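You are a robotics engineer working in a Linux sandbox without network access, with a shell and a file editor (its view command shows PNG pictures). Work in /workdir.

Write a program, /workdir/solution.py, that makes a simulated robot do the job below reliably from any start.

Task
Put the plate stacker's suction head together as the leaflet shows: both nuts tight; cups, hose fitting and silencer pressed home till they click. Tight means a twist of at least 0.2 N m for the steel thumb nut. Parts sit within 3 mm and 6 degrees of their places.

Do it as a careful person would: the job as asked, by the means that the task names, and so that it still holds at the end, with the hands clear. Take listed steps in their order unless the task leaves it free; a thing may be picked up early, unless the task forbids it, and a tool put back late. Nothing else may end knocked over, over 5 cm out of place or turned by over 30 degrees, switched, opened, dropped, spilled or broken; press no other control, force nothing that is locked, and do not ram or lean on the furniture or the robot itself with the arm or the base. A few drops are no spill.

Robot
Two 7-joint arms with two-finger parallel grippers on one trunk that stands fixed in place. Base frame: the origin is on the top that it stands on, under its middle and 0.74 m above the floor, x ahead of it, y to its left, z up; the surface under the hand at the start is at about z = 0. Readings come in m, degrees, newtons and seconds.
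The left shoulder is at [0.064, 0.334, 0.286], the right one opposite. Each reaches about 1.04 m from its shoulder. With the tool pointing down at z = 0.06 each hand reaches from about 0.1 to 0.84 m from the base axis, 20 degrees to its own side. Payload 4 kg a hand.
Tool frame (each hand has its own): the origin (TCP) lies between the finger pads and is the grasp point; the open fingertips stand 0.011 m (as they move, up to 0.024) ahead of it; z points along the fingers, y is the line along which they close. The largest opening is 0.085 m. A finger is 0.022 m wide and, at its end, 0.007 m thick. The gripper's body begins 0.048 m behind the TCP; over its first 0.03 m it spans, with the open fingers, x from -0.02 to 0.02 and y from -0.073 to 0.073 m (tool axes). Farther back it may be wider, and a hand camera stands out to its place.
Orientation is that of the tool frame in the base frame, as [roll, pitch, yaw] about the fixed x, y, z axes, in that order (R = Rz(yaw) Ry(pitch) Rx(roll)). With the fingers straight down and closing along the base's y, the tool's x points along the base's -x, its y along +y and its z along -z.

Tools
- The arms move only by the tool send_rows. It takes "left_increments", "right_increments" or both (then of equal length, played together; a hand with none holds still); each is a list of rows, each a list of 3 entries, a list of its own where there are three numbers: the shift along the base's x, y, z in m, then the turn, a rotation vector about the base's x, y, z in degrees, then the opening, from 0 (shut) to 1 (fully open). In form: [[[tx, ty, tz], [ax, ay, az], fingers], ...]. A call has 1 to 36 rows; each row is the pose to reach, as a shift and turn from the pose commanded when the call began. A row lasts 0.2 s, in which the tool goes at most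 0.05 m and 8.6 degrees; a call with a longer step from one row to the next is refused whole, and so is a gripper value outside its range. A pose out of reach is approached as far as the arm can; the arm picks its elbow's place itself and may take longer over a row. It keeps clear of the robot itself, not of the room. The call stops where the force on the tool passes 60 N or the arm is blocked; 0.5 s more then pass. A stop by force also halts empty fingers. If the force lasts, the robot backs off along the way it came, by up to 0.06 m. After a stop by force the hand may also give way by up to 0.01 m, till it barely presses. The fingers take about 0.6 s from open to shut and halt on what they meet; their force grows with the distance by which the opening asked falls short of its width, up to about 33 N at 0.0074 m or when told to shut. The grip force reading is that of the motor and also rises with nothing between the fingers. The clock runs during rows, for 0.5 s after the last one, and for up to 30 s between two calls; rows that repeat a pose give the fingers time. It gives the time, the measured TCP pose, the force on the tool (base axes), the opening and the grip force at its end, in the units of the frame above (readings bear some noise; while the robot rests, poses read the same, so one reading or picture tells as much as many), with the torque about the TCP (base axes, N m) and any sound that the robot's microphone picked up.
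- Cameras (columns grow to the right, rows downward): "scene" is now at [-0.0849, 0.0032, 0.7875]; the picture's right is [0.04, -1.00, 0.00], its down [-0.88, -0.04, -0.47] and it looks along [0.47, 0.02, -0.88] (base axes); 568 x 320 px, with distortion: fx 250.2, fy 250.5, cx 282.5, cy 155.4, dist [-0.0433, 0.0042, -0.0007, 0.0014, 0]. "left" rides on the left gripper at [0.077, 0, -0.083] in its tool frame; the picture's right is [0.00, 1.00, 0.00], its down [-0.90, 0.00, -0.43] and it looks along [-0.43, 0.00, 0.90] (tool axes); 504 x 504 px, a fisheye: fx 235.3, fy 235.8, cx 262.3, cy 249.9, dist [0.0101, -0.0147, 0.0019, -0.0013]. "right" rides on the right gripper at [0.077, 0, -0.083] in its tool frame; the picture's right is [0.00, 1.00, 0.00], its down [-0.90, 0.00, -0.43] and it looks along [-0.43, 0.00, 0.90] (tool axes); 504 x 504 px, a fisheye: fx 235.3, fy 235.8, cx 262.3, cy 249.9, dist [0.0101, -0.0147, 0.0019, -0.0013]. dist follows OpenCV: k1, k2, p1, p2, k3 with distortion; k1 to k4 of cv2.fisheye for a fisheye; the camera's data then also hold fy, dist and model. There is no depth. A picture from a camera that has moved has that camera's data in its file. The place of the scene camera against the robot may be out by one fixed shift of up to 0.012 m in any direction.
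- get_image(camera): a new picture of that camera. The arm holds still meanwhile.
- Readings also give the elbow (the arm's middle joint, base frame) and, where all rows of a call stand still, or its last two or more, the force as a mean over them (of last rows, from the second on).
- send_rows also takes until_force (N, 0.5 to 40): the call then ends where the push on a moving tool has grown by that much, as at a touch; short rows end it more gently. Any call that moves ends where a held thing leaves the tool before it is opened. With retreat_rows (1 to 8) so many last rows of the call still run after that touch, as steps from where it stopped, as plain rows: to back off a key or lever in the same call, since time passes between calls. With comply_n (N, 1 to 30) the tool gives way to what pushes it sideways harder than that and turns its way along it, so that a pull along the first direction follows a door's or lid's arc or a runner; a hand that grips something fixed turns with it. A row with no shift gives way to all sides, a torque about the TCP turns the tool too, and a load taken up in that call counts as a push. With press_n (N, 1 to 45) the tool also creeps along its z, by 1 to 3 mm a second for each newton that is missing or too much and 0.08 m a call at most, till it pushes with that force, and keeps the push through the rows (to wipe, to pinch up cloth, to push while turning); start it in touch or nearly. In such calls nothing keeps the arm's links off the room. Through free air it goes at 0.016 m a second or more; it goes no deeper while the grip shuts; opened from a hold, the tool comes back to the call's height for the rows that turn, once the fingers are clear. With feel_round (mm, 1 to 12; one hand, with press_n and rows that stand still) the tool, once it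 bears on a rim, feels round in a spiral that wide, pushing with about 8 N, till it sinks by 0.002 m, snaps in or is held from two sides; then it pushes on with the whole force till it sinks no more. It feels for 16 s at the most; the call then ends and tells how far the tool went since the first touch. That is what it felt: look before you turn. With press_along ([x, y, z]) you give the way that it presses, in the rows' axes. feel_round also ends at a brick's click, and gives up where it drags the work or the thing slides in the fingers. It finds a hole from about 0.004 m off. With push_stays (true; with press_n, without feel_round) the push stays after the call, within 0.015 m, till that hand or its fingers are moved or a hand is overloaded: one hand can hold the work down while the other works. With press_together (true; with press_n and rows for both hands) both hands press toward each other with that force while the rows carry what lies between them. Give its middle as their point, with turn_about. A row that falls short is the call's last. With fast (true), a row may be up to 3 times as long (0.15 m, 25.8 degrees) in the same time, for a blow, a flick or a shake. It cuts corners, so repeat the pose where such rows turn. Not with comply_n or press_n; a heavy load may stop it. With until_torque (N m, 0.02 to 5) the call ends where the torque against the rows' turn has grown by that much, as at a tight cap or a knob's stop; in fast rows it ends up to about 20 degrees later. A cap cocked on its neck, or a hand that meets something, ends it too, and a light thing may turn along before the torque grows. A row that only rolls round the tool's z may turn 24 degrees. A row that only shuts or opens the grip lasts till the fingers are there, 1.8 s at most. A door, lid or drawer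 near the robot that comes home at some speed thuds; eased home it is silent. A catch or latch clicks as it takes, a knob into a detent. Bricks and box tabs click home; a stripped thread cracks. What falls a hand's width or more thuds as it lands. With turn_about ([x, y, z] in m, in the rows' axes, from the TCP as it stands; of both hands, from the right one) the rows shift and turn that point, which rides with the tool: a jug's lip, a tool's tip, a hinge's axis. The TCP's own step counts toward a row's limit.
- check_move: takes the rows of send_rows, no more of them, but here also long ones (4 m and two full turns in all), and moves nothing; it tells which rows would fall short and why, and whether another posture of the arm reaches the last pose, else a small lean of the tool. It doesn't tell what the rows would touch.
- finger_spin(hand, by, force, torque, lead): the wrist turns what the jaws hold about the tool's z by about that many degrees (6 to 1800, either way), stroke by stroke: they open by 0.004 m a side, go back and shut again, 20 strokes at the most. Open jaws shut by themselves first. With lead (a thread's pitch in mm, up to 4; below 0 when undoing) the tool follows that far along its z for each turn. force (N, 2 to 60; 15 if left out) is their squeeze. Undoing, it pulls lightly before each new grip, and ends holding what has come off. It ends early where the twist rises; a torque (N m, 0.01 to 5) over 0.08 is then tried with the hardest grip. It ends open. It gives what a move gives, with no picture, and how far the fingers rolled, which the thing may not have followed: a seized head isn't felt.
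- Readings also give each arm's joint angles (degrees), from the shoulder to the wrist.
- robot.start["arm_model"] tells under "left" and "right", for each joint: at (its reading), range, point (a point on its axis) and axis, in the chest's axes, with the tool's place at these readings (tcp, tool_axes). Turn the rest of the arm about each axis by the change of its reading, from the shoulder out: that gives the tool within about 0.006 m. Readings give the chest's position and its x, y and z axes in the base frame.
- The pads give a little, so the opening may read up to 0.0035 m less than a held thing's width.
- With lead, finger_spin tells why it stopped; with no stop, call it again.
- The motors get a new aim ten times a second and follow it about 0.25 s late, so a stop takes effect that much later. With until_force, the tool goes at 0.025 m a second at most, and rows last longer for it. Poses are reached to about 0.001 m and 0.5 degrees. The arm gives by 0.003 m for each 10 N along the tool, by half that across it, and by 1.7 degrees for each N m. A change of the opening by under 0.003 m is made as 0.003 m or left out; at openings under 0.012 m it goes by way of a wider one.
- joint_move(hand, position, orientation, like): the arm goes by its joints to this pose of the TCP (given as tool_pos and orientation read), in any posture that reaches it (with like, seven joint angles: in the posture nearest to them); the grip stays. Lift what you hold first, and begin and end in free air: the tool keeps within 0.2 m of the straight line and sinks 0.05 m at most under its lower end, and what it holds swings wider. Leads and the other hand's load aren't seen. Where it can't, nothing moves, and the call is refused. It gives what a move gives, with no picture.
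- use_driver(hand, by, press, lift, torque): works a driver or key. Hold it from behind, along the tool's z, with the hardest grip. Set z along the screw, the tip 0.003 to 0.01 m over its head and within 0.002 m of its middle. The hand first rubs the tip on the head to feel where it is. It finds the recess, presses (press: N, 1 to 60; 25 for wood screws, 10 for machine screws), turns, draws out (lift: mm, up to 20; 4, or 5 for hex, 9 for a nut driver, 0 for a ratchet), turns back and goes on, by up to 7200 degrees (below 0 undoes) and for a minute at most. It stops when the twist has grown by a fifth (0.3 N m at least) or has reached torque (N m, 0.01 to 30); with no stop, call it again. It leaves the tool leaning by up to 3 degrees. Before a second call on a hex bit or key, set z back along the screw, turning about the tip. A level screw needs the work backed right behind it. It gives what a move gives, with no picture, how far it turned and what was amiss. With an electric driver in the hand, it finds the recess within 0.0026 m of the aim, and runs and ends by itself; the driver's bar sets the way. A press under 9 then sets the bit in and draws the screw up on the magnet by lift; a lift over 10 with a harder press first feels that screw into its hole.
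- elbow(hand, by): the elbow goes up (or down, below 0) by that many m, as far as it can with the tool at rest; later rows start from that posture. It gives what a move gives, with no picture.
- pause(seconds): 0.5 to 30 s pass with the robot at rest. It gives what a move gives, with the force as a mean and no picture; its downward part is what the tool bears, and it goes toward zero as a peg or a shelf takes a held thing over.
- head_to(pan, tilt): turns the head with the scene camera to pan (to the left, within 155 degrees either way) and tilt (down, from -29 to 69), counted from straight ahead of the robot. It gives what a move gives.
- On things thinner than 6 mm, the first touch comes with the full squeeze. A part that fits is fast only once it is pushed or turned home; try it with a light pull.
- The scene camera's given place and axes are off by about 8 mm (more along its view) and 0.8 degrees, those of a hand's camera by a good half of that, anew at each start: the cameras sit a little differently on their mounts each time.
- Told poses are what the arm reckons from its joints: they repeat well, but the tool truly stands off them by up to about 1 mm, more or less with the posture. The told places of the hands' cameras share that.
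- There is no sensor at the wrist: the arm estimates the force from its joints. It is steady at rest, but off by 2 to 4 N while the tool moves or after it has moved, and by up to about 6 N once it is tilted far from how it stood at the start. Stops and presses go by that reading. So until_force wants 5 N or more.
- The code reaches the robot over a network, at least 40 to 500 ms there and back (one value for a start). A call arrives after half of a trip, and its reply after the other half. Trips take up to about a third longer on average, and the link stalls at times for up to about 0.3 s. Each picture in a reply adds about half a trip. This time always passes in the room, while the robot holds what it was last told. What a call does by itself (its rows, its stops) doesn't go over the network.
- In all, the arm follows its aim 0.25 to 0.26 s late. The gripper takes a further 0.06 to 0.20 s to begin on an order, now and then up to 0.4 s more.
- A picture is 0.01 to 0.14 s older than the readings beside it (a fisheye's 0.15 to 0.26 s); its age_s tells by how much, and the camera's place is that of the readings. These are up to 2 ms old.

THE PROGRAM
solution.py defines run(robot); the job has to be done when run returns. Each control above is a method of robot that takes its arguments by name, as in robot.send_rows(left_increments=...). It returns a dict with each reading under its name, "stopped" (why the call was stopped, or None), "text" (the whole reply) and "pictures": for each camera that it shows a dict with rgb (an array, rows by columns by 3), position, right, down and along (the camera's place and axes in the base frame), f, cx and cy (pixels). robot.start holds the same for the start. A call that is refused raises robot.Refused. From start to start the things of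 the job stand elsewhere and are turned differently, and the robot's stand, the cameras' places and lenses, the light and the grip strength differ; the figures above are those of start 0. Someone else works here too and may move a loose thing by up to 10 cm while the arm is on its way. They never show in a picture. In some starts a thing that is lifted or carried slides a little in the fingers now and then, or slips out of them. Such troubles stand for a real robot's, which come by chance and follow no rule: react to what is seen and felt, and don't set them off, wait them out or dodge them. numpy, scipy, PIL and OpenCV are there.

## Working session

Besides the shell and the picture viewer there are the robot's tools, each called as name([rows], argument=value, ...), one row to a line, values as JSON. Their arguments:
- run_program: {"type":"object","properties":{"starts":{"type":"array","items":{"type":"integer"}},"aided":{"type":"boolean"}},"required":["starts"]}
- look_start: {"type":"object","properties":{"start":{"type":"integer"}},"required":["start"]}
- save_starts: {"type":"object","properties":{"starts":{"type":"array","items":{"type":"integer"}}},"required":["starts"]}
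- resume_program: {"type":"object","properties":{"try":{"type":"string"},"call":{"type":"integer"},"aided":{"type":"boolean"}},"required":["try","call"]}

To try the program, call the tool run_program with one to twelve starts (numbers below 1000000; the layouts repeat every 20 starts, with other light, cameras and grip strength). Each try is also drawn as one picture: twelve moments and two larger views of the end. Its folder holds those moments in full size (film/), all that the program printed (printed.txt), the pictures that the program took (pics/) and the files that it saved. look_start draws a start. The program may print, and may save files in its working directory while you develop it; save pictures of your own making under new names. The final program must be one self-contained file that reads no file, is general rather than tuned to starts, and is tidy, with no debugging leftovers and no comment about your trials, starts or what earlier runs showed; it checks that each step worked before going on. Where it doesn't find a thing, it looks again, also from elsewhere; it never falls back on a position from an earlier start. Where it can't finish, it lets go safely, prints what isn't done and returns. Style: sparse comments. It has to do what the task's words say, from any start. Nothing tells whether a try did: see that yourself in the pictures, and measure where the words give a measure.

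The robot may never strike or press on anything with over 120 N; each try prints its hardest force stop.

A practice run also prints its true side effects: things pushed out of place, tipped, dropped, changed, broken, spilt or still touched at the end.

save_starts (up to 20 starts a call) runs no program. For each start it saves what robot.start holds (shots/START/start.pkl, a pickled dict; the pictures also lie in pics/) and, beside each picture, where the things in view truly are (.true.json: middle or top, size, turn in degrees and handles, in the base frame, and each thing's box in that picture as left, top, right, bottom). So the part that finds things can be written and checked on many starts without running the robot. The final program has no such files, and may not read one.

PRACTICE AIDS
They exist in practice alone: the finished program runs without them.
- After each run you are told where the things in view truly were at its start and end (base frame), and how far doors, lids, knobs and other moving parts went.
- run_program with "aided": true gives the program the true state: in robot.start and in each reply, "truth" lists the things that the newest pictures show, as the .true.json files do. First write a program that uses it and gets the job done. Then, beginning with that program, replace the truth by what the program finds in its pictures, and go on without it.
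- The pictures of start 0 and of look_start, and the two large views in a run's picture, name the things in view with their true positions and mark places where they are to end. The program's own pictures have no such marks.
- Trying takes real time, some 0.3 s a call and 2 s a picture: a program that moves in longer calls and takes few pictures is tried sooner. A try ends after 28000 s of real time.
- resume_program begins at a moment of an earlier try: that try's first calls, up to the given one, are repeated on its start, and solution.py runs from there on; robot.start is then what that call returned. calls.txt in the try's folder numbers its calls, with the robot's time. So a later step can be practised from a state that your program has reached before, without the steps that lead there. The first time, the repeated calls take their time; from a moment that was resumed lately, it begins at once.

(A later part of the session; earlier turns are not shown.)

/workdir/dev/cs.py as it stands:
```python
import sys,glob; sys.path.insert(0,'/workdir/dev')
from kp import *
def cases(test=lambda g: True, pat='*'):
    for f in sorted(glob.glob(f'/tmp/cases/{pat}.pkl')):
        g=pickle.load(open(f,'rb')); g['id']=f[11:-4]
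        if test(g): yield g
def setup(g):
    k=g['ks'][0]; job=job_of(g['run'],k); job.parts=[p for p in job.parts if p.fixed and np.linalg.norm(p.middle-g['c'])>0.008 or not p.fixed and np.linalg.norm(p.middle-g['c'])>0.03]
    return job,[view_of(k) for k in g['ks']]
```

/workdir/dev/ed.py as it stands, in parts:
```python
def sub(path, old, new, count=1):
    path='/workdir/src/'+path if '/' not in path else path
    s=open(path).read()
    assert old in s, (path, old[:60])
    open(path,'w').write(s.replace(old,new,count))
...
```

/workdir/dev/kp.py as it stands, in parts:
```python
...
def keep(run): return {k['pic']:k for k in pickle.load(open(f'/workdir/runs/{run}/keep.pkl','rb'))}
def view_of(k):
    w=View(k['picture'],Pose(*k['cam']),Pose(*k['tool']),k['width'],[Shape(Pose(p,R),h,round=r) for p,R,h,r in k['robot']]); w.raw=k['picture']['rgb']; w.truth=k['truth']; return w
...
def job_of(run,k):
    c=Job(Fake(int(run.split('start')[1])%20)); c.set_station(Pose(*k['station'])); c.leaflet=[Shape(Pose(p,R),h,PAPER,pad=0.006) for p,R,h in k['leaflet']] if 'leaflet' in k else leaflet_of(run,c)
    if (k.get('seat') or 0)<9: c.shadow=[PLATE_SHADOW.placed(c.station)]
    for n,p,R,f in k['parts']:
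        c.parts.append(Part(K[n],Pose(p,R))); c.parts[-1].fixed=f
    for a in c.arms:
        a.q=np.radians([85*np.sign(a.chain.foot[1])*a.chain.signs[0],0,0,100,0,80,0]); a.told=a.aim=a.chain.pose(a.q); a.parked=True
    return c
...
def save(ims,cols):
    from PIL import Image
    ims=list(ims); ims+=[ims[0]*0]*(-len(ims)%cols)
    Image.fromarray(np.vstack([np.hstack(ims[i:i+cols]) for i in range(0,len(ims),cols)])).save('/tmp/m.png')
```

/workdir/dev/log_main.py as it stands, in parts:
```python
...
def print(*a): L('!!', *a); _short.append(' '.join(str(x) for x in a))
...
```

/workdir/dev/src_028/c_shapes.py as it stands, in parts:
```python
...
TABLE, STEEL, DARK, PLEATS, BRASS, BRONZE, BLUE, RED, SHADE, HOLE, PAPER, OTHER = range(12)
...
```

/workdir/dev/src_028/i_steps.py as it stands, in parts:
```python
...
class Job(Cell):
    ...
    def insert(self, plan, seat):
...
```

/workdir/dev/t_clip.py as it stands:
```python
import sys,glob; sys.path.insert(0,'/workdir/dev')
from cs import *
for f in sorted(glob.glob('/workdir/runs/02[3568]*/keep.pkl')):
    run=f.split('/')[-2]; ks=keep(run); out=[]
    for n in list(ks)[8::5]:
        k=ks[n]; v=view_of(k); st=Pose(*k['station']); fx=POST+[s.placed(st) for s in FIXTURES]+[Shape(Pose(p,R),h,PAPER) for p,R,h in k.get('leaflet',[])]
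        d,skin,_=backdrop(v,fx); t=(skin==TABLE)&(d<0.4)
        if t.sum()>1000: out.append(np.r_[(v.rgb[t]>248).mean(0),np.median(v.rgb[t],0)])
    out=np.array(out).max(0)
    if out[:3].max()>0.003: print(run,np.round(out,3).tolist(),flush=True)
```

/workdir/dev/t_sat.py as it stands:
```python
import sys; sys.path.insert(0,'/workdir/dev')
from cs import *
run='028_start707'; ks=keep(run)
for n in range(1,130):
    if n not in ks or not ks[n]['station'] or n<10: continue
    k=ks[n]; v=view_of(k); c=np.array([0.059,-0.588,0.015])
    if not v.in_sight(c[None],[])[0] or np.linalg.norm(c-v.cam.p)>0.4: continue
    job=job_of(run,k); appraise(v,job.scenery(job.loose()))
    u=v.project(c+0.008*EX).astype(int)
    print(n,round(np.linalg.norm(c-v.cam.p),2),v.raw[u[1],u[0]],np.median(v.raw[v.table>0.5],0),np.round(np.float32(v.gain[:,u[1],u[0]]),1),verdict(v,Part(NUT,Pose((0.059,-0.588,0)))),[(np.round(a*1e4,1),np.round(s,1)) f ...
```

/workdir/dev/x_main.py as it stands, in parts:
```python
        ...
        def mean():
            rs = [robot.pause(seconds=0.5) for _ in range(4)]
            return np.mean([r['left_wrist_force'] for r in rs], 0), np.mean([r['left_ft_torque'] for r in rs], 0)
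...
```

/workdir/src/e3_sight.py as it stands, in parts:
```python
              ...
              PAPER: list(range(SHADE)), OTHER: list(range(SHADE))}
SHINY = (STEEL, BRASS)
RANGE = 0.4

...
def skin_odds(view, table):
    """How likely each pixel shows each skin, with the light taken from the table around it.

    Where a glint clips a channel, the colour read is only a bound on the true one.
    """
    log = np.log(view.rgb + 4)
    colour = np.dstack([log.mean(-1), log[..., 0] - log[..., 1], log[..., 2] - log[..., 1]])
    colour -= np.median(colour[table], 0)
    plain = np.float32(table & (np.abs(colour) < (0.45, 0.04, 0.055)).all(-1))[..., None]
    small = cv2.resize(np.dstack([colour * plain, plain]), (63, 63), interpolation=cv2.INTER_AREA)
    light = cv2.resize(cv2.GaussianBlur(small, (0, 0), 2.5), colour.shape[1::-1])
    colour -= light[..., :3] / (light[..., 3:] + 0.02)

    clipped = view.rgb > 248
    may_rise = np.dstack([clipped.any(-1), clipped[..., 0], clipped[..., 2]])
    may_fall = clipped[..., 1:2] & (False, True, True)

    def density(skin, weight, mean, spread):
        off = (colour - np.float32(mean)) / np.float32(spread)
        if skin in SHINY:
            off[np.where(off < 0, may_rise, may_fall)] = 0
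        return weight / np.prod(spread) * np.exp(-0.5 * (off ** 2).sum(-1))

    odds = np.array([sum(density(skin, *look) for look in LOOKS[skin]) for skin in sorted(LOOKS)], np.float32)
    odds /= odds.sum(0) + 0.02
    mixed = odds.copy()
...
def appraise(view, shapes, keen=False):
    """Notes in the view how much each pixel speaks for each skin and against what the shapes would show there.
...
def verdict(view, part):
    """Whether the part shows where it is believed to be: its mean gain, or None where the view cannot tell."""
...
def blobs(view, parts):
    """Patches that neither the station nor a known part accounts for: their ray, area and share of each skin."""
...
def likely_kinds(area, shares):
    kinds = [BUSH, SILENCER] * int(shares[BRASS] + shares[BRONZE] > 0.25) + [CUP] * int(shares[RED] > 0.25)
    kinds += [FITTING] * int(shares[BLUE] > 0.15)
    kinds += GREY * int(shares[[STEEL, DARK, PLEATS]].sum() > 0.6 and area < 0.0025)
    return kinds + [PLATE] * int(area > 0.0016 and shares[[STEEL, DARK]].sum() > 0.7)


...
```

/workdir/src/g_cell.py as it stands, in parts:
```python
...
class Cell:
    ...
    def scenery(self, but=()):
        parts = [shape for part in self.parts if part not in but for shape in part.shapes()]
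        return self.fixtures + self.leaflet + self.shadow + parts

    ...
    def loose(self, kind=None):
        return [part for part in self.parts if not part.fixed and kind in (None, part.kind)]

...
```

```bash
cd /workdir && cat src/i_steps.py
```

```text
# ---------------------------------------------------------------- the steps of the leaflet

class Seat:
    """Where a part goes, in the station's frame.

    Its foot passes the height rim, comes to rest at stop when it is lowered, and is at home at foot.
    """

    def __init__(self, kind, place, rim, foot, stop=None):
        self.kind, self.home = kind, Pose((*place, foot), about_z(90))
        self.pose = Pose((*place, stop or foot), about_z(90))
        self.depth = rim - self.pose.p[2]
        self.rise = self.depth + 0.03


SEATS = [
    Seat(FILTER, (0, 0), BAR_TOP, 0.028),
    *[Seat(BUSH, place, BAR_TOP, 0.029) for place in BORES],
    *[Seat(STEM, place, 0.061, 0.035) for place in BORES],
    Seat(PLATE, (0, 0), STEM_TOP, PLATE_SEAT),
    *[Seat(NUT, place, STUD_TOP, PLATE_TOP, 0.08) for place in STUDS],
    *[Seat(CUP, place, STEM_TOP, 0.091) for place in BORES],
    Seat(FITTING, AIR_IN, BAR_TOP, 0.0395),
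    Seat(SILENCER, EXHAUST, BAR_TOP, 0.0395),
]
CLICKING = (CUP, FITTING, SILENCER)
PITCH = 1.25
TWIST, LEAST_TWIST = 0.45, 0.35
PLAY = 0.0035
TRIES, SEARCHES = 20, 4
PROBES = sorted(((1.4 * (a + b % 2 / 2) * MM, 1.2 * b * MM) for a in range(-4, 5) for b in range(-2, 3)),
                key=lambda probe: np.hypot(probe[0] / 2, probe[1]))[1:25]


class Job(Cell):
    """Takes the parts to their seats one by one, and sorts out what goes wrong on the way."""

    def __init__(self, robot):
        super().__init__(robot)
        self.taken_at, self.attempt, self.doubt = None, Pose(), False

    def begin(self):
        for _ in range(3):
            try:
                return self.survey()
            except Trouble as trouble:
                print(f'survey: {trouble}')
                self.recover()
        raise Trouble('the station could not be measured')

    def fit(self, seat):
        near, searches = self.station(seat.pose.p), 0
        self.failed, self.cleared, self.doubt = [], [], False
        if seat.kind is PLATE:
            self.plate.fixed, self.shadow = False, []
        for _ in range(TRIES):
            try:
                plan = self.approach(seat, near)
                near = plan.place.part.p
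                if plan.aim == 'drag':
                    self.drag(plan)
                    continue
                self.grip(plan, seat.kind)
                if plan.aim == 'seat':
                    return self.insert(plan, seat)
                self.set_down(plan.arm, plan.place)
                self.doubt = False
            except Trouble as trouble:
                print(f'{seat.kind.name}: {trouble}')
                searches += isinstance(trouble, Missing)
                if searches == SEARCHES:
                    break
                self.failed.append(self.attempt)
                near = next((arm.pose.p for arm in self.arms if not arm.parked), near)
                self.recover()
                if self.dropped_in(seat, near):
                    return None
        raise Trouble(f'the {seat.kind.name} could not be fitted')

    def recover(self):
        """Lifts the hand clear and puts back what it still holds."""
        self.views = []
        for arm in self.arms:
            with contextlib.suppress(Trouble):
                if not arm.parked:
                    arm.rise(0.04)
                if arm.held:
                    self.set_down(arm, self.taken_at)
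            with contextlib.suppress(Trouble):
                if arm.held:
                    arm.descend(arm.goal.shifted(-arm.goal.p[2] * EZ), 6)
                    self.release(arm, arm.width + 0.008 + 2 * arm.held.kind.give)

    def dropped_in(self, seat, near):
        """Looks over the place of a mishap; where the part is in its seat all the same, it is finished there."""
        part = Part(seat.kind, self.station * seat.home, True)
        view = np.linalg.norm((near - part.middle)[:2]) < 0.06 and self.look_at(part.pose.p, 0.22)
        for z in np.arange(0, seat.pose.p[2] - seat.home.p[2] + 0.001, 0.0035) if view else ():
            if shows_at(view, Part(seat.kind, part.pose.shifted(z * EZ)), self.scenery(self.loose())):
                self.parts = [p for p in self.parts if p.fixed or np.linalg.norm((p.middle - part.middle)[:2]) > 0.012]
                try:
                    if seat.kind is NUT:
                        self.retighten(part, z)
                    self.push_home(part)
                    return True
                except Trouble as trouble:
                    print(f'{seat.kind.name}: {trouble}')
                    self.recover()
                    break
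        beneath = Part(FILTER, self.station * SEATS[0].home)
        if view and seat.kind is PLATE and not shows_at(view, beneath, self.fixtures):
            self.parts += list(filter(self.is_new, perched(view, self.station, self.scenery())))
        self.scan(seat.kind, near * (1, 1, 0), 0.25)
        return False

    def choose(self, seat, near):
        """A part for the seat and a plan for it. One that does not stand as it should is examined first."""
        self.attempt = Pose()
        for part in self.candidates(seat.kind, near):
            self.attempt = Pose(part.middle)
            plan = (part.sure or part.upright and not self.failed) and Planner(self, part).best(seat)
            if not plan and not part.racked:
                part = self.examine(part)
                plan = part and part.kind is seat.kind and Planner(self, part).best(seat)
            if plan:
                return plan, part
        raise Missing('none was found that can be taken')

    def measured(self, kind, place):
        part = min(self.loose(kind), key=lambda part: np.linalg.norm(part.middle - place), default=None)
        if not part or np.linalg.norm(part.middle - place) > 0.025:
            raise Trouble('it is not where it was seen')
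        others = [other for other in self.loose() if other is not part]
        if measure(self.views, part, others, self.scenery([part])) < 0.25:
            self.parts.remove(part)
            raise Trouble('it does not show from close by')
        part.askew |= self.doubt
        return part

    def hover(self, arm, stance):
        self.attempt = stance.tool
        if not arm.held and arm.width > stance.opening + 0.003:
            arm.set_width(stance.opening)
        self.travel(arm, stance.q)
        if not arm.held and arm.width < stance.opening - 0.001:
            arm.set_width(stance.opening)

    def approach(self, seat, near):
        """Goes over a part, measures it from close by and plans anew."""
        plan, part = self.choose(seat, near)
        for _ in range(3):
            arm = plan.arm
            self.hover(arm, plan.pick)
            self.observe(self.look(arm))
            part = self.measured(seat.kind, part.middle)
            plan = Planner(self, part).best(seat)
            if not plan:
                self.parts.remove(part)
                raise Trouble('there is no way to take it')
            if plan.arm is arm and np.abs(plan.pick.q - arm.q).max() < 0.6:
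                break
        self.hover(plan.arm, plan.pick)
        self.parts.remove(part)
        return plan

    def drag(self, plan):
        arm, start, end = plan.arm, plan.pick.tool, plan.place.tool
        arm.line(start.shifted(0.03 * EZ), 0.012)
        if abs(arm.descend(start.shifted(-0.007 * EZ)) - 0.005) > 0.004:
            raise Trouble('the fingertips did not meet its top')
        end = Pose(np.r_[end.p[:2], arm.pose.p[2] - 0.0015], end.R)
        arm.line(end.shifted((start.p - end.p) * (1, 1, 0)))
        arm.line(end, 0.004, until_force=25)
        arm.rise(HOVER)
        self.views = []

    def grip(self, plan, kind):
        arm, stance, grasp = plan.arm, plan.pick, plan.grasp
        arm.line(stance.tool.shifted(0.03 * EZ), 0.012)
        if arm.descend(stance.tool, 10) > 0.002:
            raise Trouble('the fingers met something on the way down')
        arm.line(stance.tool, hold=1)
        arm.set_width(0)
        if not -0.003 < grasp.width - arm.width < min(grasp.width / 4, 0.007) + 0.002 + kind.give:
            arm.set_width(stance.opening)
            raise Trouble('the fingers did not close on it')
        arm.held, self.taken_at = Part(kind, grasp.tool.inv()), stance
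        arm.rise(HOVER)

    def release(self, arm, opening):
        arm.held = None
        arm.set_width(opening)
        arm.rise(HOVER)

    def set_down(self, arm, stance):
        part = Part(arm.held.kind, stance.tool * arm.held.pose)
        part.sure = arm.held.sure or part.kind is STEM and part.upright
        self.hover(arm, stance)
        arm.line(stance.tool.shifted(0.03 * EZ), 0.012)
        arm.descend(stance.tool.shifted(-0.002 * EZ), 6)
        self.release(arm, stance.opening)
        self.parts.append(part)
        self.views = []

    def insert(self, plan, seat):
        arm, kind, short = plan.arm, seat.kind, plan.grasp.short
        self.hover(arm, plan.place)
        view = self.look(arm)
        view.robot += [shape.placed(arm.pose) for shape in arm.held.shapes()]
        tool = plan.place.tool.shifted(bar_offset(view, self.station, self.scenery()))
        arm.snapped = False
        left = self.lower(arm, tool, seat.depth - short)
        for force in (12, 18, 24, 30) if kind in CLICKING and not short else ():
            if not arm.snapped:
                arm.press(force)
        if kind is NUT:
            self.tighten(arm)
        self.release(arm, plan.place.opening)
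        part = Part(kind, self.station * seat.home, True)
        seen = shows_at(self.look(arm), part, self.scenery())
        if seen and (arm.snapped if kind in CLICKING else left < PLAY):
            part.fixed = True
            self.parts.append(part)
        else:
            self.push_home(part, arm.snapped)

    def lower(self, arm, tool, depth):
        """Lowers the held part, trying a little aside where it bears early. Returns what is left of the way."""
        kind, across = arm.held.kind, unit(tool.R[:, 1] * (1, 1, 0))
        beyond = 0.0055 if kind is NUT else 0.002
        spot = centre = tool.shifted(-beyond * EZ)
        arm.line(tool.shifted((depth + 0.012) * EZ), 0.01, hold=1)
        left, lowest, probes = arm.descend(spot) - beyond, depth, PROBES
        while left > PLAY and not arm.snapped and (kind is PLATE or depth - left < 0.008):
            if left < lowest - 0.004:
                centre, lowest, probes = spot, left, PROBES
            arm.rise(0.003 if probes else depth)
            if not probes:
                self.doubt = True
                raise Trouble('it did not go in')
            (a, b), *probes = probes
            spot = centre.shifted(a * np.cross(across, EZ) + b * across)
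            arm.line(Pose(np.r_[spot.p[:2], arm.goal.p[2]], tool.R), hold=1)
            left = arm.descend(spot, step=0.0015) - beyond
        if left < -PLAY:
            arm.rise(depth + 0.01)
            arm.held = Part(kind, arm.held.pose * Pose(kind.length * EZ, DOWN), True)
            raise Trouble('it is upside down and finds no thread')
        return 0.0 if arm.snapped else left

    def tighten(self, arm):
        """Spins the nut down till the twist has risen twice running; a grip that skids is asked for a little less."""
        place, rises, twist = arm.pose.p - 0.001 * EZ, 0, TWIST
        arm.held = None
        for _ in range(12):
            reply = arm.call('finger_spin', None, hand=arm.side, by=720, lead=PITCH, torque=twist)
            rises, rolled_by = rises + 1 if 'twist' in str(reply['stopped']) else 0, abs(reply['fingers rolled'])
            arm.set_width(NUT.width + 0.012)
            if rises == 2:
                return
            if not rises and rolled_by < 700:
                twist = max(twist - 0.05, LEAST_TWIST)
            place[2] = max(PLATE_TOP + 0.0055 + fingertip(NUT.width), place[2] - rolled_by / 360 * PITCH * MM)
            arm.line(Pose(place, turn(np.cross(arm.pose.axis, -EZ)) @ arm.pose.R), 0.004)
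        raise Trouble('it does not get tight')

    def retighten(self, part, height):
        """Tries a nut on its stud with a light pull and tightens it; one that comes up is listed as loose."""
        arm, stance = self.over(part, Grasp(tool_at(attitude(), 0.006, NUT.width, 0, 0), NUT.width), 0.006)
        if arm.descend(stance.tool) > 0.002:
            raise Trouble('the fingers met something on the way down')
        arm.set_width(0)
        holds = arm.line(stance.tool.shifted(0.007 * EZ), 0.001, until_force=10)['stopped']
        arm.descend(stance.tool)
        if not holds:
            self.release(arm, stance.opening)
            part.pose, self.doubt = part.pose.shifted(height * EZ), True
            self.parts.append(part)
            raise Trouble('it is not on the thread')
        self.tighten(arm)
        arm.rise(HOVER)

    def over(self, part, grasp, margin):
        """Brings a hand close over a part in its seat."""
        arm, stance = best_hand(self, free_stances(grasp, rolled(part.kind, part.pose), self.scenery(), (margin,)))
        if not stance:
            raise Trouble('its top is out of reach')
        self.hover(arm, stance)
        arm.line(stance.tool.shifted(0.03 * EZ), 0.012)
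        return arm, stance

    def push_home(self, part, clicked=False):
        """Presses on the top of a part in its seat with the shut fingers, and feels whether it is at its height."""
        arm, stance = self.over(part, Grasp(tool_at(attitude(), part.kind.length, 0.0, 0, 0), 0.0), 0.0)
        arm.snapped = clicked or part.kind not in CLICKING
        height = arm.descend(stance.tool.shifted(-0.006 * EZ)) - 0.006
        for force in (14, 22, 30, 38):
            if -PLAY < height and (not arm.snapped or height > 0.002 and force < 20):
                arm.press(force)
                height = arm.pose.p[2] - stance.tool.p[2]
        arm.rise(HOVER + max(0.0, -height))
        if height < -PLAY:
            raise Trouble('it is not in its seat')
        self.parts.append(part)
        if height > 0.0025 or not arm.snapped and height > 0.0008:
            part.pose = part.pose.shifted(height * EZ)
            raise Trouble('it does not go home')
        part.fixed = True


def run(robot):
    job, left = Job(robot), list(SEATS)
    try:
        job.begin()
        while left:
            job.fit(left[0])
            left.pop(0)
    except Exception as trouble:
        print(f'Stopped: {trouble}.')
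        job.recover()
    for arm in job.arms:
        with contextlib.suppress(Trouble):
            job.park(arm)
    print('Not done: ' + ', '.join(seat.kind.name for seat in left) + '.' if left else 'The suction head is assembled.')
```

```bash
cd /workdir && cat build.sh dev/fake.py | head -40; cat > dev/t_clip2.py <<'EOF'
import sys; sys.path.insert(0,'/workdir/dev')
from cs import *
import cs
run=sys.argv[1]; ks=keep(run)
G=appraise.__globals__
tot=[0,0]
for n in list(ks)[8::3]:
    k=ks[n]
    if not k['station'] or k['held']: continue
    job=job_of(run,k); res=[]
    for shiny in ((),(STEEL,BRASS)):
        G['SHINY']=shiny
        v=view_of(k); appraise(v,job.scenery(job.loose()))
        bl=[(r,a,s) for r,a,s in blobs(v,job.loose())]
        ver=[verdict(v,p) for p in job.loose()]
        res.append((len(bl),round(sum(a for _,a,_ in bl)*1e4,1),[[kk.name for kk in likely_kinds(a,s)] for _,a,s in bl].count([]), round(float(np.float32(v.table).mean()),2), [round(x,1) for x in ver if x is not None]))
    clip=(v.rgb>248).mean((0,1))
    if res[0][:2]!=res[1][:2] or clip[0]>0.1: print(n,np.round(clip,2),res[0],res[1],flush=True)
EOF
python dev/t_clip2.py 028_start711
```

```text
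#!/bin/bash
cd /workdir && cat src/*.py "$@" > solution.py && python -c "import solution"
import sys,pickle,numpy as np,time
sys.path.insert(0,'/workdir'); sys.path.insert(0,'/workdir/dev')
from solution import *
class Fake:
    Refused=RuntimeError
    def __init__(s,n): s.start=pickle.load(open(f'/workdir/shots/{n}/start.pkl','rb'))
def cell(n,xy):
    c=Cell(Fake(n)); c.set_station(Pose((*xy,0))); return c
from builtins import print
13 [0.3  0.15 0.06] (5, np.float64(182.2), 1, 0.29, [2.5, 2.4, 2.5, 2.6, 2.8, 2.9, 3.0]) (5, np.float64(200.1), 0, 0.29, [2.5, 2.4, 2.8, 2.6, 2.8, 2.9, 3.0])
16 [0.25 0.14 0.05] (7, np.float64(78.6), 1, 0.28, [2.0, 2.6, 2.4, 2.4, 2.8]) (6, np.float64(86.6), 0, 0.27, [2.4, 2.6, 2.5, 2.4, 2.8])
22 [0.14 0.02 0.  ] (1, np.float64(4.0), 0, 0.35, [2.4, 2.4, 2.9, 2.7, 2.6]) (1, np.float64(4.0), 0, 0.35, [2.4, 2.4, 2.9, 2.7, 2.6])
52 [0.11 0.03 0.03] (0, 0.0, 0, 0.3, [2.8, 2.1]) (0, 0.0, 0, 0.3, [2.8, 2.1])
55 [0.2  0.11 0.04] (2, np.float64(5.9), 0, 0.19, [2.3]) (2, np.float64(6.0), 0, 0.19, [2.3])
61 [0.15 0.02 0.  ] (2, np.float64(71.2), 1, 0.36, [2.4]) (2, np.float64(73.4), 0, 0.36, [2.4])
64 [0.13 0.01 0.  ] (2, np.float64(14.9), 0, 0.3, [2.3]) (2, np.float64(15.7), 0, 0.29, [2.3])
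70 [0.13 0.   0.  ] (0, 0.0, 0, 0.3, [2.8]) (0, 0.0, 0, 0.3, [2.8])
73 [0.13 0.01 0.01] (0, 0.0, 0, 0.32, [2.7, 2.7]) (0, 0.0, 0, 0.32, [2.7, 2.7])
76 [0.26 0.17 0.08] (1, np.float64(21.0), 0, 0.2, [2.9]) (1, np.float64(21.0), 0, 0.2, [2.9])
79 [0.12 0.04 0.01] (0, 0.0, 0, 0.29, [2.7, 2.6, 2.2]) (0, 0.0, 0, 0.29, [2.7, 2.6, 2.2])
82 [0.12 0.03 0.01] (0, 0.0, 0, 0.39, [2.9]) (0, 0.0, 0, 0.39, [2.9])
85 [0.23 0.09 0.02] (2, np.float64(22.7), 0, 0.35, [2.8, 2.9]) (2, np.float64(22.9), 0, 0.34, [2.8, 2.9])
88 [0.17 0.04 0.01] (0, 0.0, 0, 0.38, [2.9, 2.8, 2.7, 2.9]) (0, 0.0, 0, 0.38, [2.9, 2.8, 2.7, 2.9])
121 [0.14 0.03 0.  ] (1, np.float64(6.7), 0, 0.41, []) (1, np.float64(6.7), 0, 0.41, [])
```

```bash
cd /workdir && cat > dev/t_clip3.py <<'EOF'
import sys; sys.path.insert(0,'/workdir/dev')
from cs import *
run=sys.argv[1]; ks=keep(run)
G=appraise.__globals__
ims=[]
for n in map(int,sys.argv[2].split(',')):
    k=ks[n]; job=job_of(run,k); ims.append(view_of(k).raw)
    for shiny in ((STEEL,BRASS),(STEEL,BRASS,TABLE)):
        G['SHINY']=shiny
        v=view_of(k); appraise(v,job.scenery(job.loose()))
        odd=(v.gain[1:].max(0)>1.5)&(v.depth<RANGE)
        im=v.raw.copy(); im[odd]=np.array([(0,0,0),(255,0,255),(60,60,60),(0,255,255),(255,200,0),(150,80,0),(0,0,255),(255,0,0)])[v.gain[1:].argmax(0)+1][odd]
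        ims.append(im)
save(ims,3)
EOF
python dev/t_clip3.py 028_start711 13,16,61; grep -n "TABLE, STEEL" src/*.py | head
```

```text
src/c_shapes.py:5:TABLE, STEEL, DARK, PLEATS, BRASS, BRONZE, BLUE, RED, SHADE, HOLE, PAPER, OTHER = range(12)
```

View /tmp/m.png

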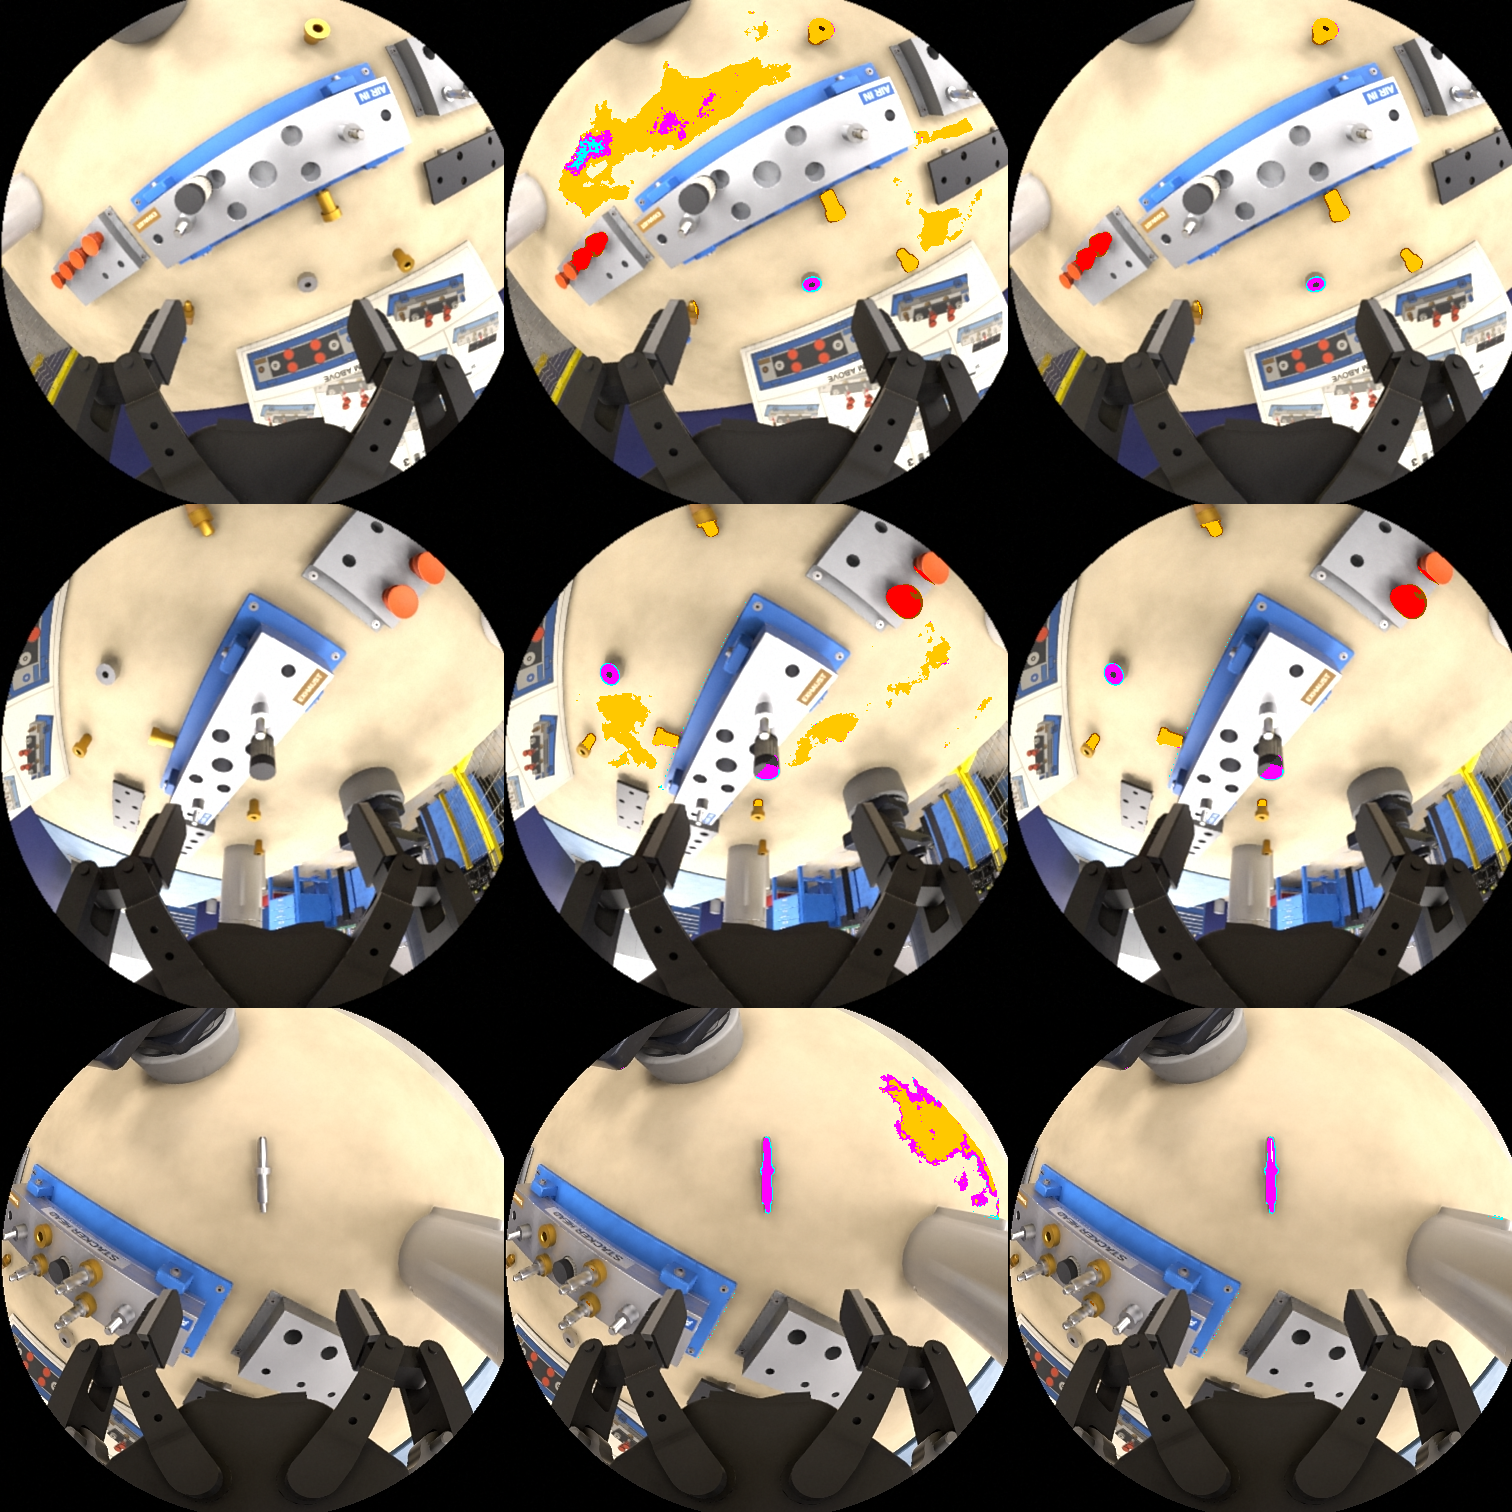

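```bash
cd /workdir && cat > /tmp/e.py <<'EOF'
import sys; sys.path.insert(0,'/workdir/dev')
from ed import *
f='src/e3_sight.py'
sub(f,"SHINY = (STEEL, BRASS)\n","")
sub(f,"    may_fall = clipped[..., 1:2] & (False, True, True)\n","    may_fall = clipped[..., 1:2] & (False, True, True)\n    glares = {STEEL: True, BRASS: True, TABLE: ~clipped[..., 2:]}\n")
sub(f,"""        if skin in SHINY:
            off[np.where(off < 0, may_rise, may_fall)] = 0
""","""        if skin in glares:
            off[np.where(off < 0, may_rise, may_fall) & glares[skin]] = 0
""")
sub(f,"Where a glint clips a channel","Where glare clips a channel")
EOF
cat dev/ed.py; python /tmp/e.py && ./build.sh && python dev/t_clip.py && sed -i "s/for shiny in ((),(STEEL,BRASS)):/for shiny in (0,0):/" dev/t_clip2.py && python dev/t_clip2.py 028_start711 | cut -c1-120
```

```text
def sub(path, old, new, count=1):
    path='/workdir/src/'+path if '/' not in path else path
    s=open(path).read()
    assert old in s, (path, old[:60])
    open(path,'w').write(s.replace(old,new,count))
def between(path, a, b, new):
    path='/workdir/src/'+path if '/' not in path else path
    s=open(path).read(); i=s.index(a); j=s.index(b,i) if b else len(s)
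    open(path,'w').write(s[:i]+new+s[j:])
023_start200 [0.009, 0.009, 0.009, 186.7, 168.484, 143.003]
023_start207 [0.04, 0.004, 0.003, 222.412, 185.109, 144.121]
023_start214 [0.004, 0.003, 0.003, 189.816, 166.993, 135.89]
023_start217 [0.006, 0.0, 0.0, 194.444, 169.51, 131.165]
023_start218 [0.004, 0.001, 0.001, 203.32, 188.538, 158.494]
023_start219 [0.009, 0.009, 0.008, 173.485, 153.823, 120.94]
025_start401 [0.032, 0.001, 0.0, 212.331, 176.834, 130.833]
025_start404 [0.006, 0.006, 0.005, 213.247, 188.0, 152.567]
025_start408 [0.004, 0.0, 0.0, 213.978, 184.429, 151.748]
025_start413 [0.004, 0.0, 0.0, 214.266, 196.035, 166.642]
026_start500 [0.004, 0.003, 0.003, 206.954, 190.471, 154.489]
026_start502 [0.03, 0.007, 0.005, 219.113, 193.53, 151.492]
026_start503 [0.004, 0.001, 0.0, 199.047, 172.682, 132.893]
026_start504 [0.005, 0.002, 0.0, 166.518, 148.033, 126.639]
026_start506 [0.007, 0.006, 0.006, 178.336, 158.677, 127.762]
026_start508 [0.005, 0.005, 0.005, 187.539, 166.413, 138.832]
026_start510 [0.004, 0.002, 0.002, 181.143, 165.803, 133.945]
026_start512 [0.003, 0.001, 0.001, 180.673, 158.432, 132.546]
026_start514 [0.002, 0.004, 0.004, 182.227, 158.125, 125.344]
028_start700 [0.005, 0.005, 0.005, 193.716, 169.587, 135.673]
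028_start707 [0.034, 0.005, 0.004, 218.987, 174.12, 129.342]
028_start711 [0.635, 0.247, 0.009, 253.944, 233.731, 192.377]
028_start712 [0.004, 0.002, 0.001, 181.87, 160.605, 135.584]
028_start713 [0.004, 0.002, 0.001, 187.76, 169.389, 137.245]
028_start718 [0.007, 0.007, 0.006, 191.326, 173.672, 146.841]
13 [0.3  0.15 0.06] (0, 0.0, 0, 0.38, [2.5, 2.4, 2.8, 2.6, 2.8, 2.9, 3.0]) (0, 0.0, 0, 0.38, [2.5, 2.4, 2.8, 2.6, 2.8, 2
16 [0.25 0.14 0.05] (1, np.float64(6.4), 0, 0.37, [2.3, 2.6, 2.5, 2.4, 2.8]) (1, np.float64(6.4), 0, 0.37, [2.3, 2.6, 2.
22 [0.14 0.02 0.  ] (0, 0.0, 0, 0.37, [2.4, 2.4, 2.9, 2.7, 2.6]) (0, 0.0, 0, 0.37, [2.4, 2.4, 2.9, 2.7, 2.6])
52 [0.11 0.03 0.03] (0, 0.0, 0, 0.32, [2.8, 2.1]) (0, 0.0, 0, 0.32, [2.8, 2.1])
55 [0.2  0.11 0.04] (1, np.float64(1.3), 0, 0.28, [2.2]) (1, np.float64(1.3), 0, 0.28, [2.2])
61 [0.15 0.02 0.  ] (0, 0.0, 0, 0.41, [2.3]) (0, 0.0, 0, 0.41, [2.3])
64 [0.13 0.01 0.  ] (1, np.float64(1.6), 0, 0.31, [2.3]) (1, np.float64(1.6), 0, 0.31, [2.3])
70 [0.13 0.   0.  ] (0, 0.0, 0, 0.3, [2.8]) (0, 0.0, 0, 0.3, [2.8])
73 [0.13 0.01 0.01] (0, 0.0, 0, 0.32, [2.7, 2.7]) (0, 0.0, 0, 0.32, [2.7, 2.7])
76 [0.26 0.17 0.08] (0, 0.0, 0, 0.28, [2.5]) (0, 0.0, 0, 0.28, [2.5])
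79 [0.12 0.04 0.01] (0, 0.0, 0, 0.33, [2.7, 2.6, 2.2]) (0, 0.0, 0, 0.33, [2.7, 2.6, 2.2])
82 [0.12 0.03 0.01] (0, 0.0, 0, 0.41, [2.9]) (0, 0.0, 0, 0.41, [2.9])
85 [0.23 0.09 0.02] (0, 0.0, 0, 0.43, [2.8, 2.8]) (0, 0.0, 0, 0.43, [2.8, 2.8])
88 [0.17 0.04 0.01] (0, 0.0, 0, 0.4, [2.9, 2.8, 2.7, 2.9]) (0, 0.0, 0, 0.4, [2.9, 2.8, 2.7, 2.9])
121 [0.14 0.03 0.  ] (1, np.float64(6.7), 0, 0.43, []) (1, np.float64(6.7), 0, 0.43, [])
```

```bash
cd /workdir && cat dev/t_drag.py; cat src/e2_parts.py
```

```text
import sys,time; sys.path.insert(0,'/workdir/dev')
from cs import *
rng=np.random.default_rng(int(sys.argv[1])); G=[g for g in cases(lambda g: True,'025_00[0-9]')][:1]+[g for g in cases(lambda g: True,'025_019')]+[g for g in cases(lambda g: True,'025_025')]
out=collections.Counter()
for it in range(int(sys.argv[2])):
    g=G[it%3]; job,_=setup(g); kind=rng.choice(list(STOCK)); rests=kind.rests()
    job.parts=[p for p in job.parts if p.kind is not PLATE]; job.shadow=[]
    shapes=[s for s in job.scenery() if s.skin!=TABLE]
    while True:
        rest=rests[rng.integers(len(rests)) if rng.random()<.7 or kind is PLATE else rng.integers(2)]
        if kind in (STEM,FITTING,SILENCER) and abs(rest.axis[2])>.9: continue
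        part=Part(kind,rest.shifted(job.station((rng.uniform(-.15,.25),rng.uniform(-.42,.42),0))),True); gap=clearance(shapes,part.surface(0.004)[None])[0]
        if -0.0001<gap<0.004: break
    job.parts.append(part); seat=next(s for s in SEATS if s.kind is kind); job.parts=[p for p in job.parts if not(p.fixed and SEATS.index(seat)<=9 and p.kind in list(STOCK)[list(STOCK).index(kind):])]
    t=time.time(); pl=Planner(job,part).best(seat); t=time.time()-t; txt=''
    if pl and pl.aim=='drag':
        part.pose=pl.place.part; p2=Planner(job,part).best(seat); txt=f'{np.round((pl.place.tool.p-pl.pick.tool.p)*1e3)} then {p2 and p2.aim}'
    out[(pl and pl.aim, txt.split('then')[-1])]+=1
    if not pl or pl.aim=='drag': print(kind.name,np.round(job.station.local(pl.pick.part.p if pl else part.middle)*1e3),np.round(part.pose.axis,1),pl and pl.aim,txt,round(t),'s',flush=True)
print(out)


# ---------------------------------------------------------------- the parts

class Grasp:
    """The tool's pose in a part's frame and the part's width between the pads."""

    def __init__(self, tool, width, cost=0.0):
        self.tool, self.width, self.cost, self.short = tool, width, cost, 0.0
        self.corners = tool([(a, b * (width / 2 + 0.007), fingertip(width)) for a in (-0.011, 0.011) for b in (-1, 1)])
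        self.low = self.corners[:, 2].min()


def tool_at(R, height, width, x, depth):
    """The tool's pose that has this height of a part's axis depth mm into the pads and x mm off their middle."""
    return Pose(height * EZ - R @ (x * MM, 0, fingertip(width) - depth * MM), R)


def between_pads(tool, width, heights):
    line = tool.local(heights[:, None] * EZ)
    return (np.abs(line[:, 0]) < 0.0105) & (line[:, 2] < fingertip(width) - 0.0005)


class Kind:
    """A turned part. Its outline lists (radius, height, skin up to the next point) in mm from foot to top.

    To seat it, the pads take it at one of the tilts between the heights of zone and stay above floor.
    In its seat it is sunk that deep. A soft part gives under each pad.
    """
    rolls = range(0, 360, 15)

    def __init__(self, name, outline, zone, width, sunk=0, floor=-99, bore=0, give=0,
                 tilts=(0, 15, -15, 30, -30, 40, 50, 60, -45, -60)):
        self.name, self.zone, self.width, self.tilts = name, np.array(zone) * MM, width * MM, tilts
        self.sunk, self.floor, self.bore, self.give = sunk * MM, floor * MM, bore * MM, give * MM
        self.outline = np.array(outline)[:, :2] * MM
        self.length = self.outline[-1, 1]
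        skins = [point[2] for point in outline]
        self.sections = [(a, b, skin) for a, b, skin in zip(self.outline, self.outline[1:], skins) if b[1] > a[1]]
        self.body = [rod(a[1] * EZ, b[1] * EZ, max(a[0], b[0]), skin) for a, b, skin in self.sections]
        self.core = [rod(a[1] * EZ, b[1] * EZ, min(a[0], b[0]) - 0.0002) for a, b, _ in self.sections]
        self.pieces = np.array([np.vstack([circle(z * EZ, r, 16)[0] for r, z in (a, b)]) for a, b, _ in self.sections])

    @property
    def size(self):
        """How far it reaches from its middle."""
        return np.linalg.norm(self.pieces - self.length / 2 * EZ, axis=-1).max()

    def rests(self):
        """The ways it can rest on a level top, as poses about its middle."""
        r, z = self.outline.T
        centre = np.average((z[1:] + z[:-1]) / 2, weights=(r[1:] + r[:-1]) ** 2 * np.diff(z))
        pitches = np.radians(np.arange(-25, 25.1, 0.5))
        pitch = min(pitches, key=lambda a: (r * np.cos(a) - (z - centre) * np.sin(a)).max())
        lying = [about_z(yaw) @ (np.cos(pitch), 0, np.sin(pitch)) for yaw in range(0, 360, 15)]
        return [self.resting(frame_of(axis)) for axis in (EZ, -EZ, *lying)]

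    def steady_rests(self):
        """The upright and the lying rests in which it may be set down."""
        upright = [rest for rest in self.rests() if rest.axis[2] > 0.9 and self.outline[0, 0] > 0.006]
        lying = [rest for rest in self.rests() if abs(rest.axis[2]) < 0.9]
        return upright[::3], lying[::2]

    def tipped(self, rest):
        """The pose, on the way from standing on its head, from which it falls into a lying rest."""
        return self.resting(frame_of(unit(rest.axis * (1, 1, 0)) - 0.3 * EZ))

    def resting(self, R):
        pose = Pose(-R[:, 2] * self.length / 2, R)
        r, z = self.outline.T
        return pose.shifted(-(pose.p[2] + z * R[2, 2] - r * np.hypot(*R[:2, 2])).min() * EZ)

    def edges(self, eye):
        """Rims and side outlines as seen from eye, in the part's own frame."""
        curves = [circle(z * EZ, r, int(r / 0.0003)) for r, z in self.outline]
        curves += [circle(z * EZ, self.bore, 14) for z in (0, self.length) if self.bore]
        for (r0, z0), (r1, z1), _ in self.sections:
            cosine = (r0 + (r1 - r0) / (z1 - z0) * (eye[2] - z0)) / np.hypot(*eye[:2])
            for side in (1, -1) if abs(cosine) < 0.9 and z1 - z0 > 0.003 else ():
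                out = turn(side * np.arccos(cosine) * EZ) @ unit(eye * (1, 1, 0))
                curves.append(stroke(r0 * out + z0 * EZ, r1 * out + z1 * EZ, int((z1 - z0) / 0.0015)))
        return joined(curves)

    @functools.cache
    def seating_grasps(self):
        """Per tilt a list of grasps across the zone, best first. Some have to let go short of the seat."""
        choices, span = [], np.ptp(self.zone)
        for tilt in self.tilts:
            found = []
            for x, depth in itertools.product(range(-10, 11, 2), range(15)):
                grasp = Grasp(tool_at(attitude(0, tilt), self.zone.mean(), self.width, x, depth), self.width)
                contact = between_pads(grasp.tool, self.width, np.linspace(*self.zone, 40)).mean() * span
                grasp.short = max(0.0, self.sunk + 0.0012 - grasp.low)
                grasp.cost = ((tilt / 50) ** 2 * (1 if tilt > 0 else 1.6) + abs(tilt) / 50 + abs(x) / 20 + depth / 1000
                              + grasp.short / 0.008 + 2 * (1 - min(1.0, contact / min(span - 0.002, 0.018))))
                firm = contact > min(0.007, 0.7 * span)
                if firm and grasp.low > self.floor and grasp.short <= max(0.6 * self.sunk, 0):
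                    found.append(grasp)
            choices.append(sorted(found, key=lambda grasp: grasp.cost))
        return choices

    @functools.cache
    def staging_grasps(self):
        """Lists of grasps anywhere across the part or on its ends, for setting it down again."""
        choices, heights = [], np.arange(0.0005, self.length, 0.001)
        radii = np.interp(heights, self.outline[:, 1], self.outline[:, 0])
        skin = np.vstack([circle(z * EZ, r, 24)[0] for r, z in zip(radii, heights)])
        for tilt, height in itertools.product((0, *range(30, 151, 15), *range(-30, -151, -30)), heights[3::4]):
            R, found = attitude(0, tilt), []
            for x, depth in itertools.product((0, 6, -6) if self.length < 0.025 else (0,), range(10, 0, -1)):
                held = radii[between_pads(tool_at(R, height, self.width, x, depth), self.width, heights)]
                contact, width = (held > held.max() - 0.001 - self.give).sum(), 2 * held.max()
                tool = tool_at(R, height, width, x, depth)
                aside, across, ahead = tool.local(skin).T
                widest = across[(np.abs(aside) < 0.0118) & (ahead < fingertip(width) + 0.0008)].max()
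                if contact > 5 and widest < width / 2 + 0.0006 + self.give:
                    cost = (2 * (1 - min(1.0, contact / 9)) + 100 * (self.width - width)
                            + 20 * abs(height - self.zone.mean()))
                    found.append(Grasp(tool, width, max(cost, 0) + 0.01 * abs(depth - 6) + 0.04 * abs(x)))
            choices.append(sorted(found, key=lambda grasp: grasp.cost))
        for lean in (0, 20, -20):
            R = attitude(0, 90) @ about_z(90) @ turn(np.radians(lean) * EY)
            tools = [tool_at(R, self.length / 2, self.length, 0, depth) for depth in range(8, 1, -1)]
            choices.append([Grasp(tool, self.length, 1.2) for tool in tools])
        return choices


class Plate(Kind):
    rolls = (0, 180)

    def __init__(self):
        super().__init__('keeper plate', [(28, 0, STEEL), (28, 6, STEEL)], zone=(0, 6), width=56, sunk=-8, tilts=(0,))
        self.body = self.core = [block((-94, 94), (-28, 28), (0, 6), DARK)]
        self.pieces = np.array([block((x, x + 47), (-28, 28), (0, 6)).surface(1) for x in range(-94, 94, 47)])
        self.sections = self.sections * len(self.pieces)

    def rests(self):
        return [Pose(R=about_z(yaw)) for yaw in range(0, 180, 5)]

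    @functools.cache
    def staging_grasps(self):
        def grasp(x, depth):
            tool = tool_at(attitude(), self.length / 2, self.width, x, depth)
            return Grasp(tool, self.width, abs(x) / 100 + 1 - depth / 2)
        return [[grasp(x, depth) for depth in (2, 1, 0)] for x in range(-75, 76, 25)]

    def edges(self, eye):
        top = self.length * (eye[2] > 0)
        holes = [circle((y, x, top), r, 18) for places, r in ((BORES, 0.00575), (STUDS, 0.0045)) for x, y in places]
        return joined(rectangle(0.094, 0.028, top, 0.004) + holes)


FILTER = Kind('dust filter', [(9.5, 0, DARK), (11, 2, DARK), (11, 4, PLEATS), (11, 28, DARK), (11, 38, DARK)],
              zone=(26, 38), width=22, sunk=24)
BUSH = Kind('guide bush', [(8, 0, BRASS), (8, 23, BRASS), (11, 23, BRASS), (11, 32, BRASS)],
            zone=(23, 32), width=22, sunk=23, bore=4.4)
STEM = Kind('plunger stem', [(4, 0, STEEL), (4, 26, STEEL), (8, 26, STEEL), (8, 30, STEEL), (5, 30, STEEL),
                             (5, 55, STEEL), (3.25, 55, STEEL), (3.25, 65, STEEL)],
            zone=(33, 55), width=10, sunk=26, floor=32)
NUT = Kind('thumb nut', [(8, 0, STEEL), (8, 4, STEEL), (12.7, 4, STEEL), (12.7, 15, STEEL)],
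           zone=(4, 15), width=25, bore=4, tilts=(0,))
CUP = Kind('suction cup', [(8, 0, RED), (8, 9, RED), (12, 13, RED), (10, 17, RED), (14, 22, RED)],
           zone=(12, 22), width=28, give=5, tilts=(0,))
FITTING = Kind('hose fitting', [(5, 0, STEEL), (5, 12.5, STEEL), (7.5, 12.5, STEEL), (7.5, 21, BLUE), (8.3, 21, BLUE),
                                (8.3, 37, BLUE)], zone=(21, 37), width=16.6, sunk=12.5)
SILENCER = Kind('silencer', [(5, 0, BRASS), (5, 12.5, BRASS), (8, 12.5, BRASS), (8, 24, BRONZE), (7.5, 24, BRONZE),
                             (4.5, 44, BRONZE)], zone=(12.5, 24), width=16, sunk=12.5)
PLATE = Plate()
STOCK = {FILTER: 1, BUSH: 4, STEM: 4, PLATE: 1, NUT: 2, CUP: 4, FITTING: 1, SILENCER: 1}
GREY = [NUT, FILTER, STEM]
ALIKE = {kind: kinds for kinds in ([BUSH, SILENCER], GREY, [CUP], [FITTING], [PLATE]) for kind in kinds}


class Part:
    """Its pose has the origin at the middle of the foot and z toward the top.

    A sure part needs no closer look, a fixed one counts as scenery, and one that is askew leans on something.
    """

    def __init__(self, kind, pose, sure=False):
        self.kind, self.pose, self.sure = kind, pose, sure
        self.range, self.fixed, self.askew = np.inf, False, False

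    @property
    def middle(self):
        return self.pose(self.kind.length / 2 * EZ)

    @property
    def upright(self):
        return self.pose.axis[2] > 0.95

    @property
    def racked(self):
        return self.kind is STEM and self.upright and self.sure

    @property
    def grounded(self):
        """Its pose, raised where a measurement has put it into the table."""
        return self.pose.shifted(-min(self.pose(self.kind.pieces)[..., 2].min(), 0) * EZ)

    def shapes(self):
        return [shape.placed(self.pose) for shape in self.kind.body]

    def surface(self, spacing):
        return np.vstack([shape.surface(spacing) for shape in self.shapes()])

    def moved(self, v):
        """The pose after a shift and a turn about the part's middle."""
        R = turn(v[3:6])
        return Pose(self.middle + v[:3] + R @ (self.pose.p - self.middle), R @ self.pose.R)
```

```bash
cd /workdir; python dev/t_sat.py | cut -c1-220; nproc
```

```text
95 0.39 [103  88  79] [144. 118.  90.] [ 0.   2.9  2.2  2.1 -0.  -0.  -0.  -0. ] 2.1899893283843994 []
96 0.23 [255 253 244] [185. 146. 108.] [0.  3.  1.9 1.9 0.4 0.1 0.  0. ] 2.9892518520355225 [(np.float64(7.7), array([0. , 0.9, 0. , 0.1, 0. , 0. , 0. , 0. ]))]
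97 0.27 [195 163 146] [192. 153. 114.] [ 0.   3.   1.9  2.2  0.  -0.   0.  -0. ] 2.5935914516448975 [(np.float64(4.0), array([0. , 0.7, 0. , 0.3, 0. , 0. , 0. , 0. ]))]
98 0.17 [162 142 135] [181. 143. 105.] [0.  3.  2.  1.9 0.  0.  0.  0. ] 2.8840491771698 [(np.float64(6.7), array([0. , 0.8, 0.1, 0.1, 0. , 0. , 0. , 0. ]))]
103 0.29 [125 102  93] [203. 161. 120.] [-3.   0.  -0.7 -1.1 -3.  -3.  -3.  -3. ] None []
109 0.3 [255 255 252] [201. 160. 120.] [0.  3.  1.9 1.9 0.4 0.1 0.  0. ] 2.8955581188201904 [(np.float64(7.4), array([0. , 0.9, 0. , 0.1, 0. , 0. , 0. , 0. ]))]
110 0.25 [172 145 127] [199. 158. 117.] [ 0.  3.  2.  2.  0.  0.  0. -0.] 2.7725791931152344 []
111 0.15 [171 153 146] [195. 154. 115.] [0.  3.  2.  1.9 0.  0.  0.  0. ] 2.9984958171844482 []
112 0.15 [156 139 134] [177. 140. 104.] [0.  3.  2.  1.9 0.  0.  0.  0. ] 2.9977474212646484 []
115 0.27 [136 115 106] [191. 151. 112.] [0.  3.  2.1 1.9 0.  0.  0.  0. ] 2.7648401260375977 []
116 0.28 [195 167 144] [195. 155. 115.] [ 0.   3.   1.9  2.   0.  -0.   0.  -0. ] 2.6541860103607178 []
117 0.36 [166 138 120] [193. 152. 113.] [ 0.   2.7  1.5  2.7 -0.  -0.  -0.  -0. ] 1.746484398841858 []
118 0.31 [225 191 159] [186. 147. 109.] [ 0.   2.6  1.   2.9 -0.  -0.  -0.  -0. ] 1.4221854209899902 []
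124 0.3 [143 122 113] [192. 152. 112.] [0.  3.  2.  1.9 0.  0.  0.  0. ] 2.7338497638702393 []
2
```

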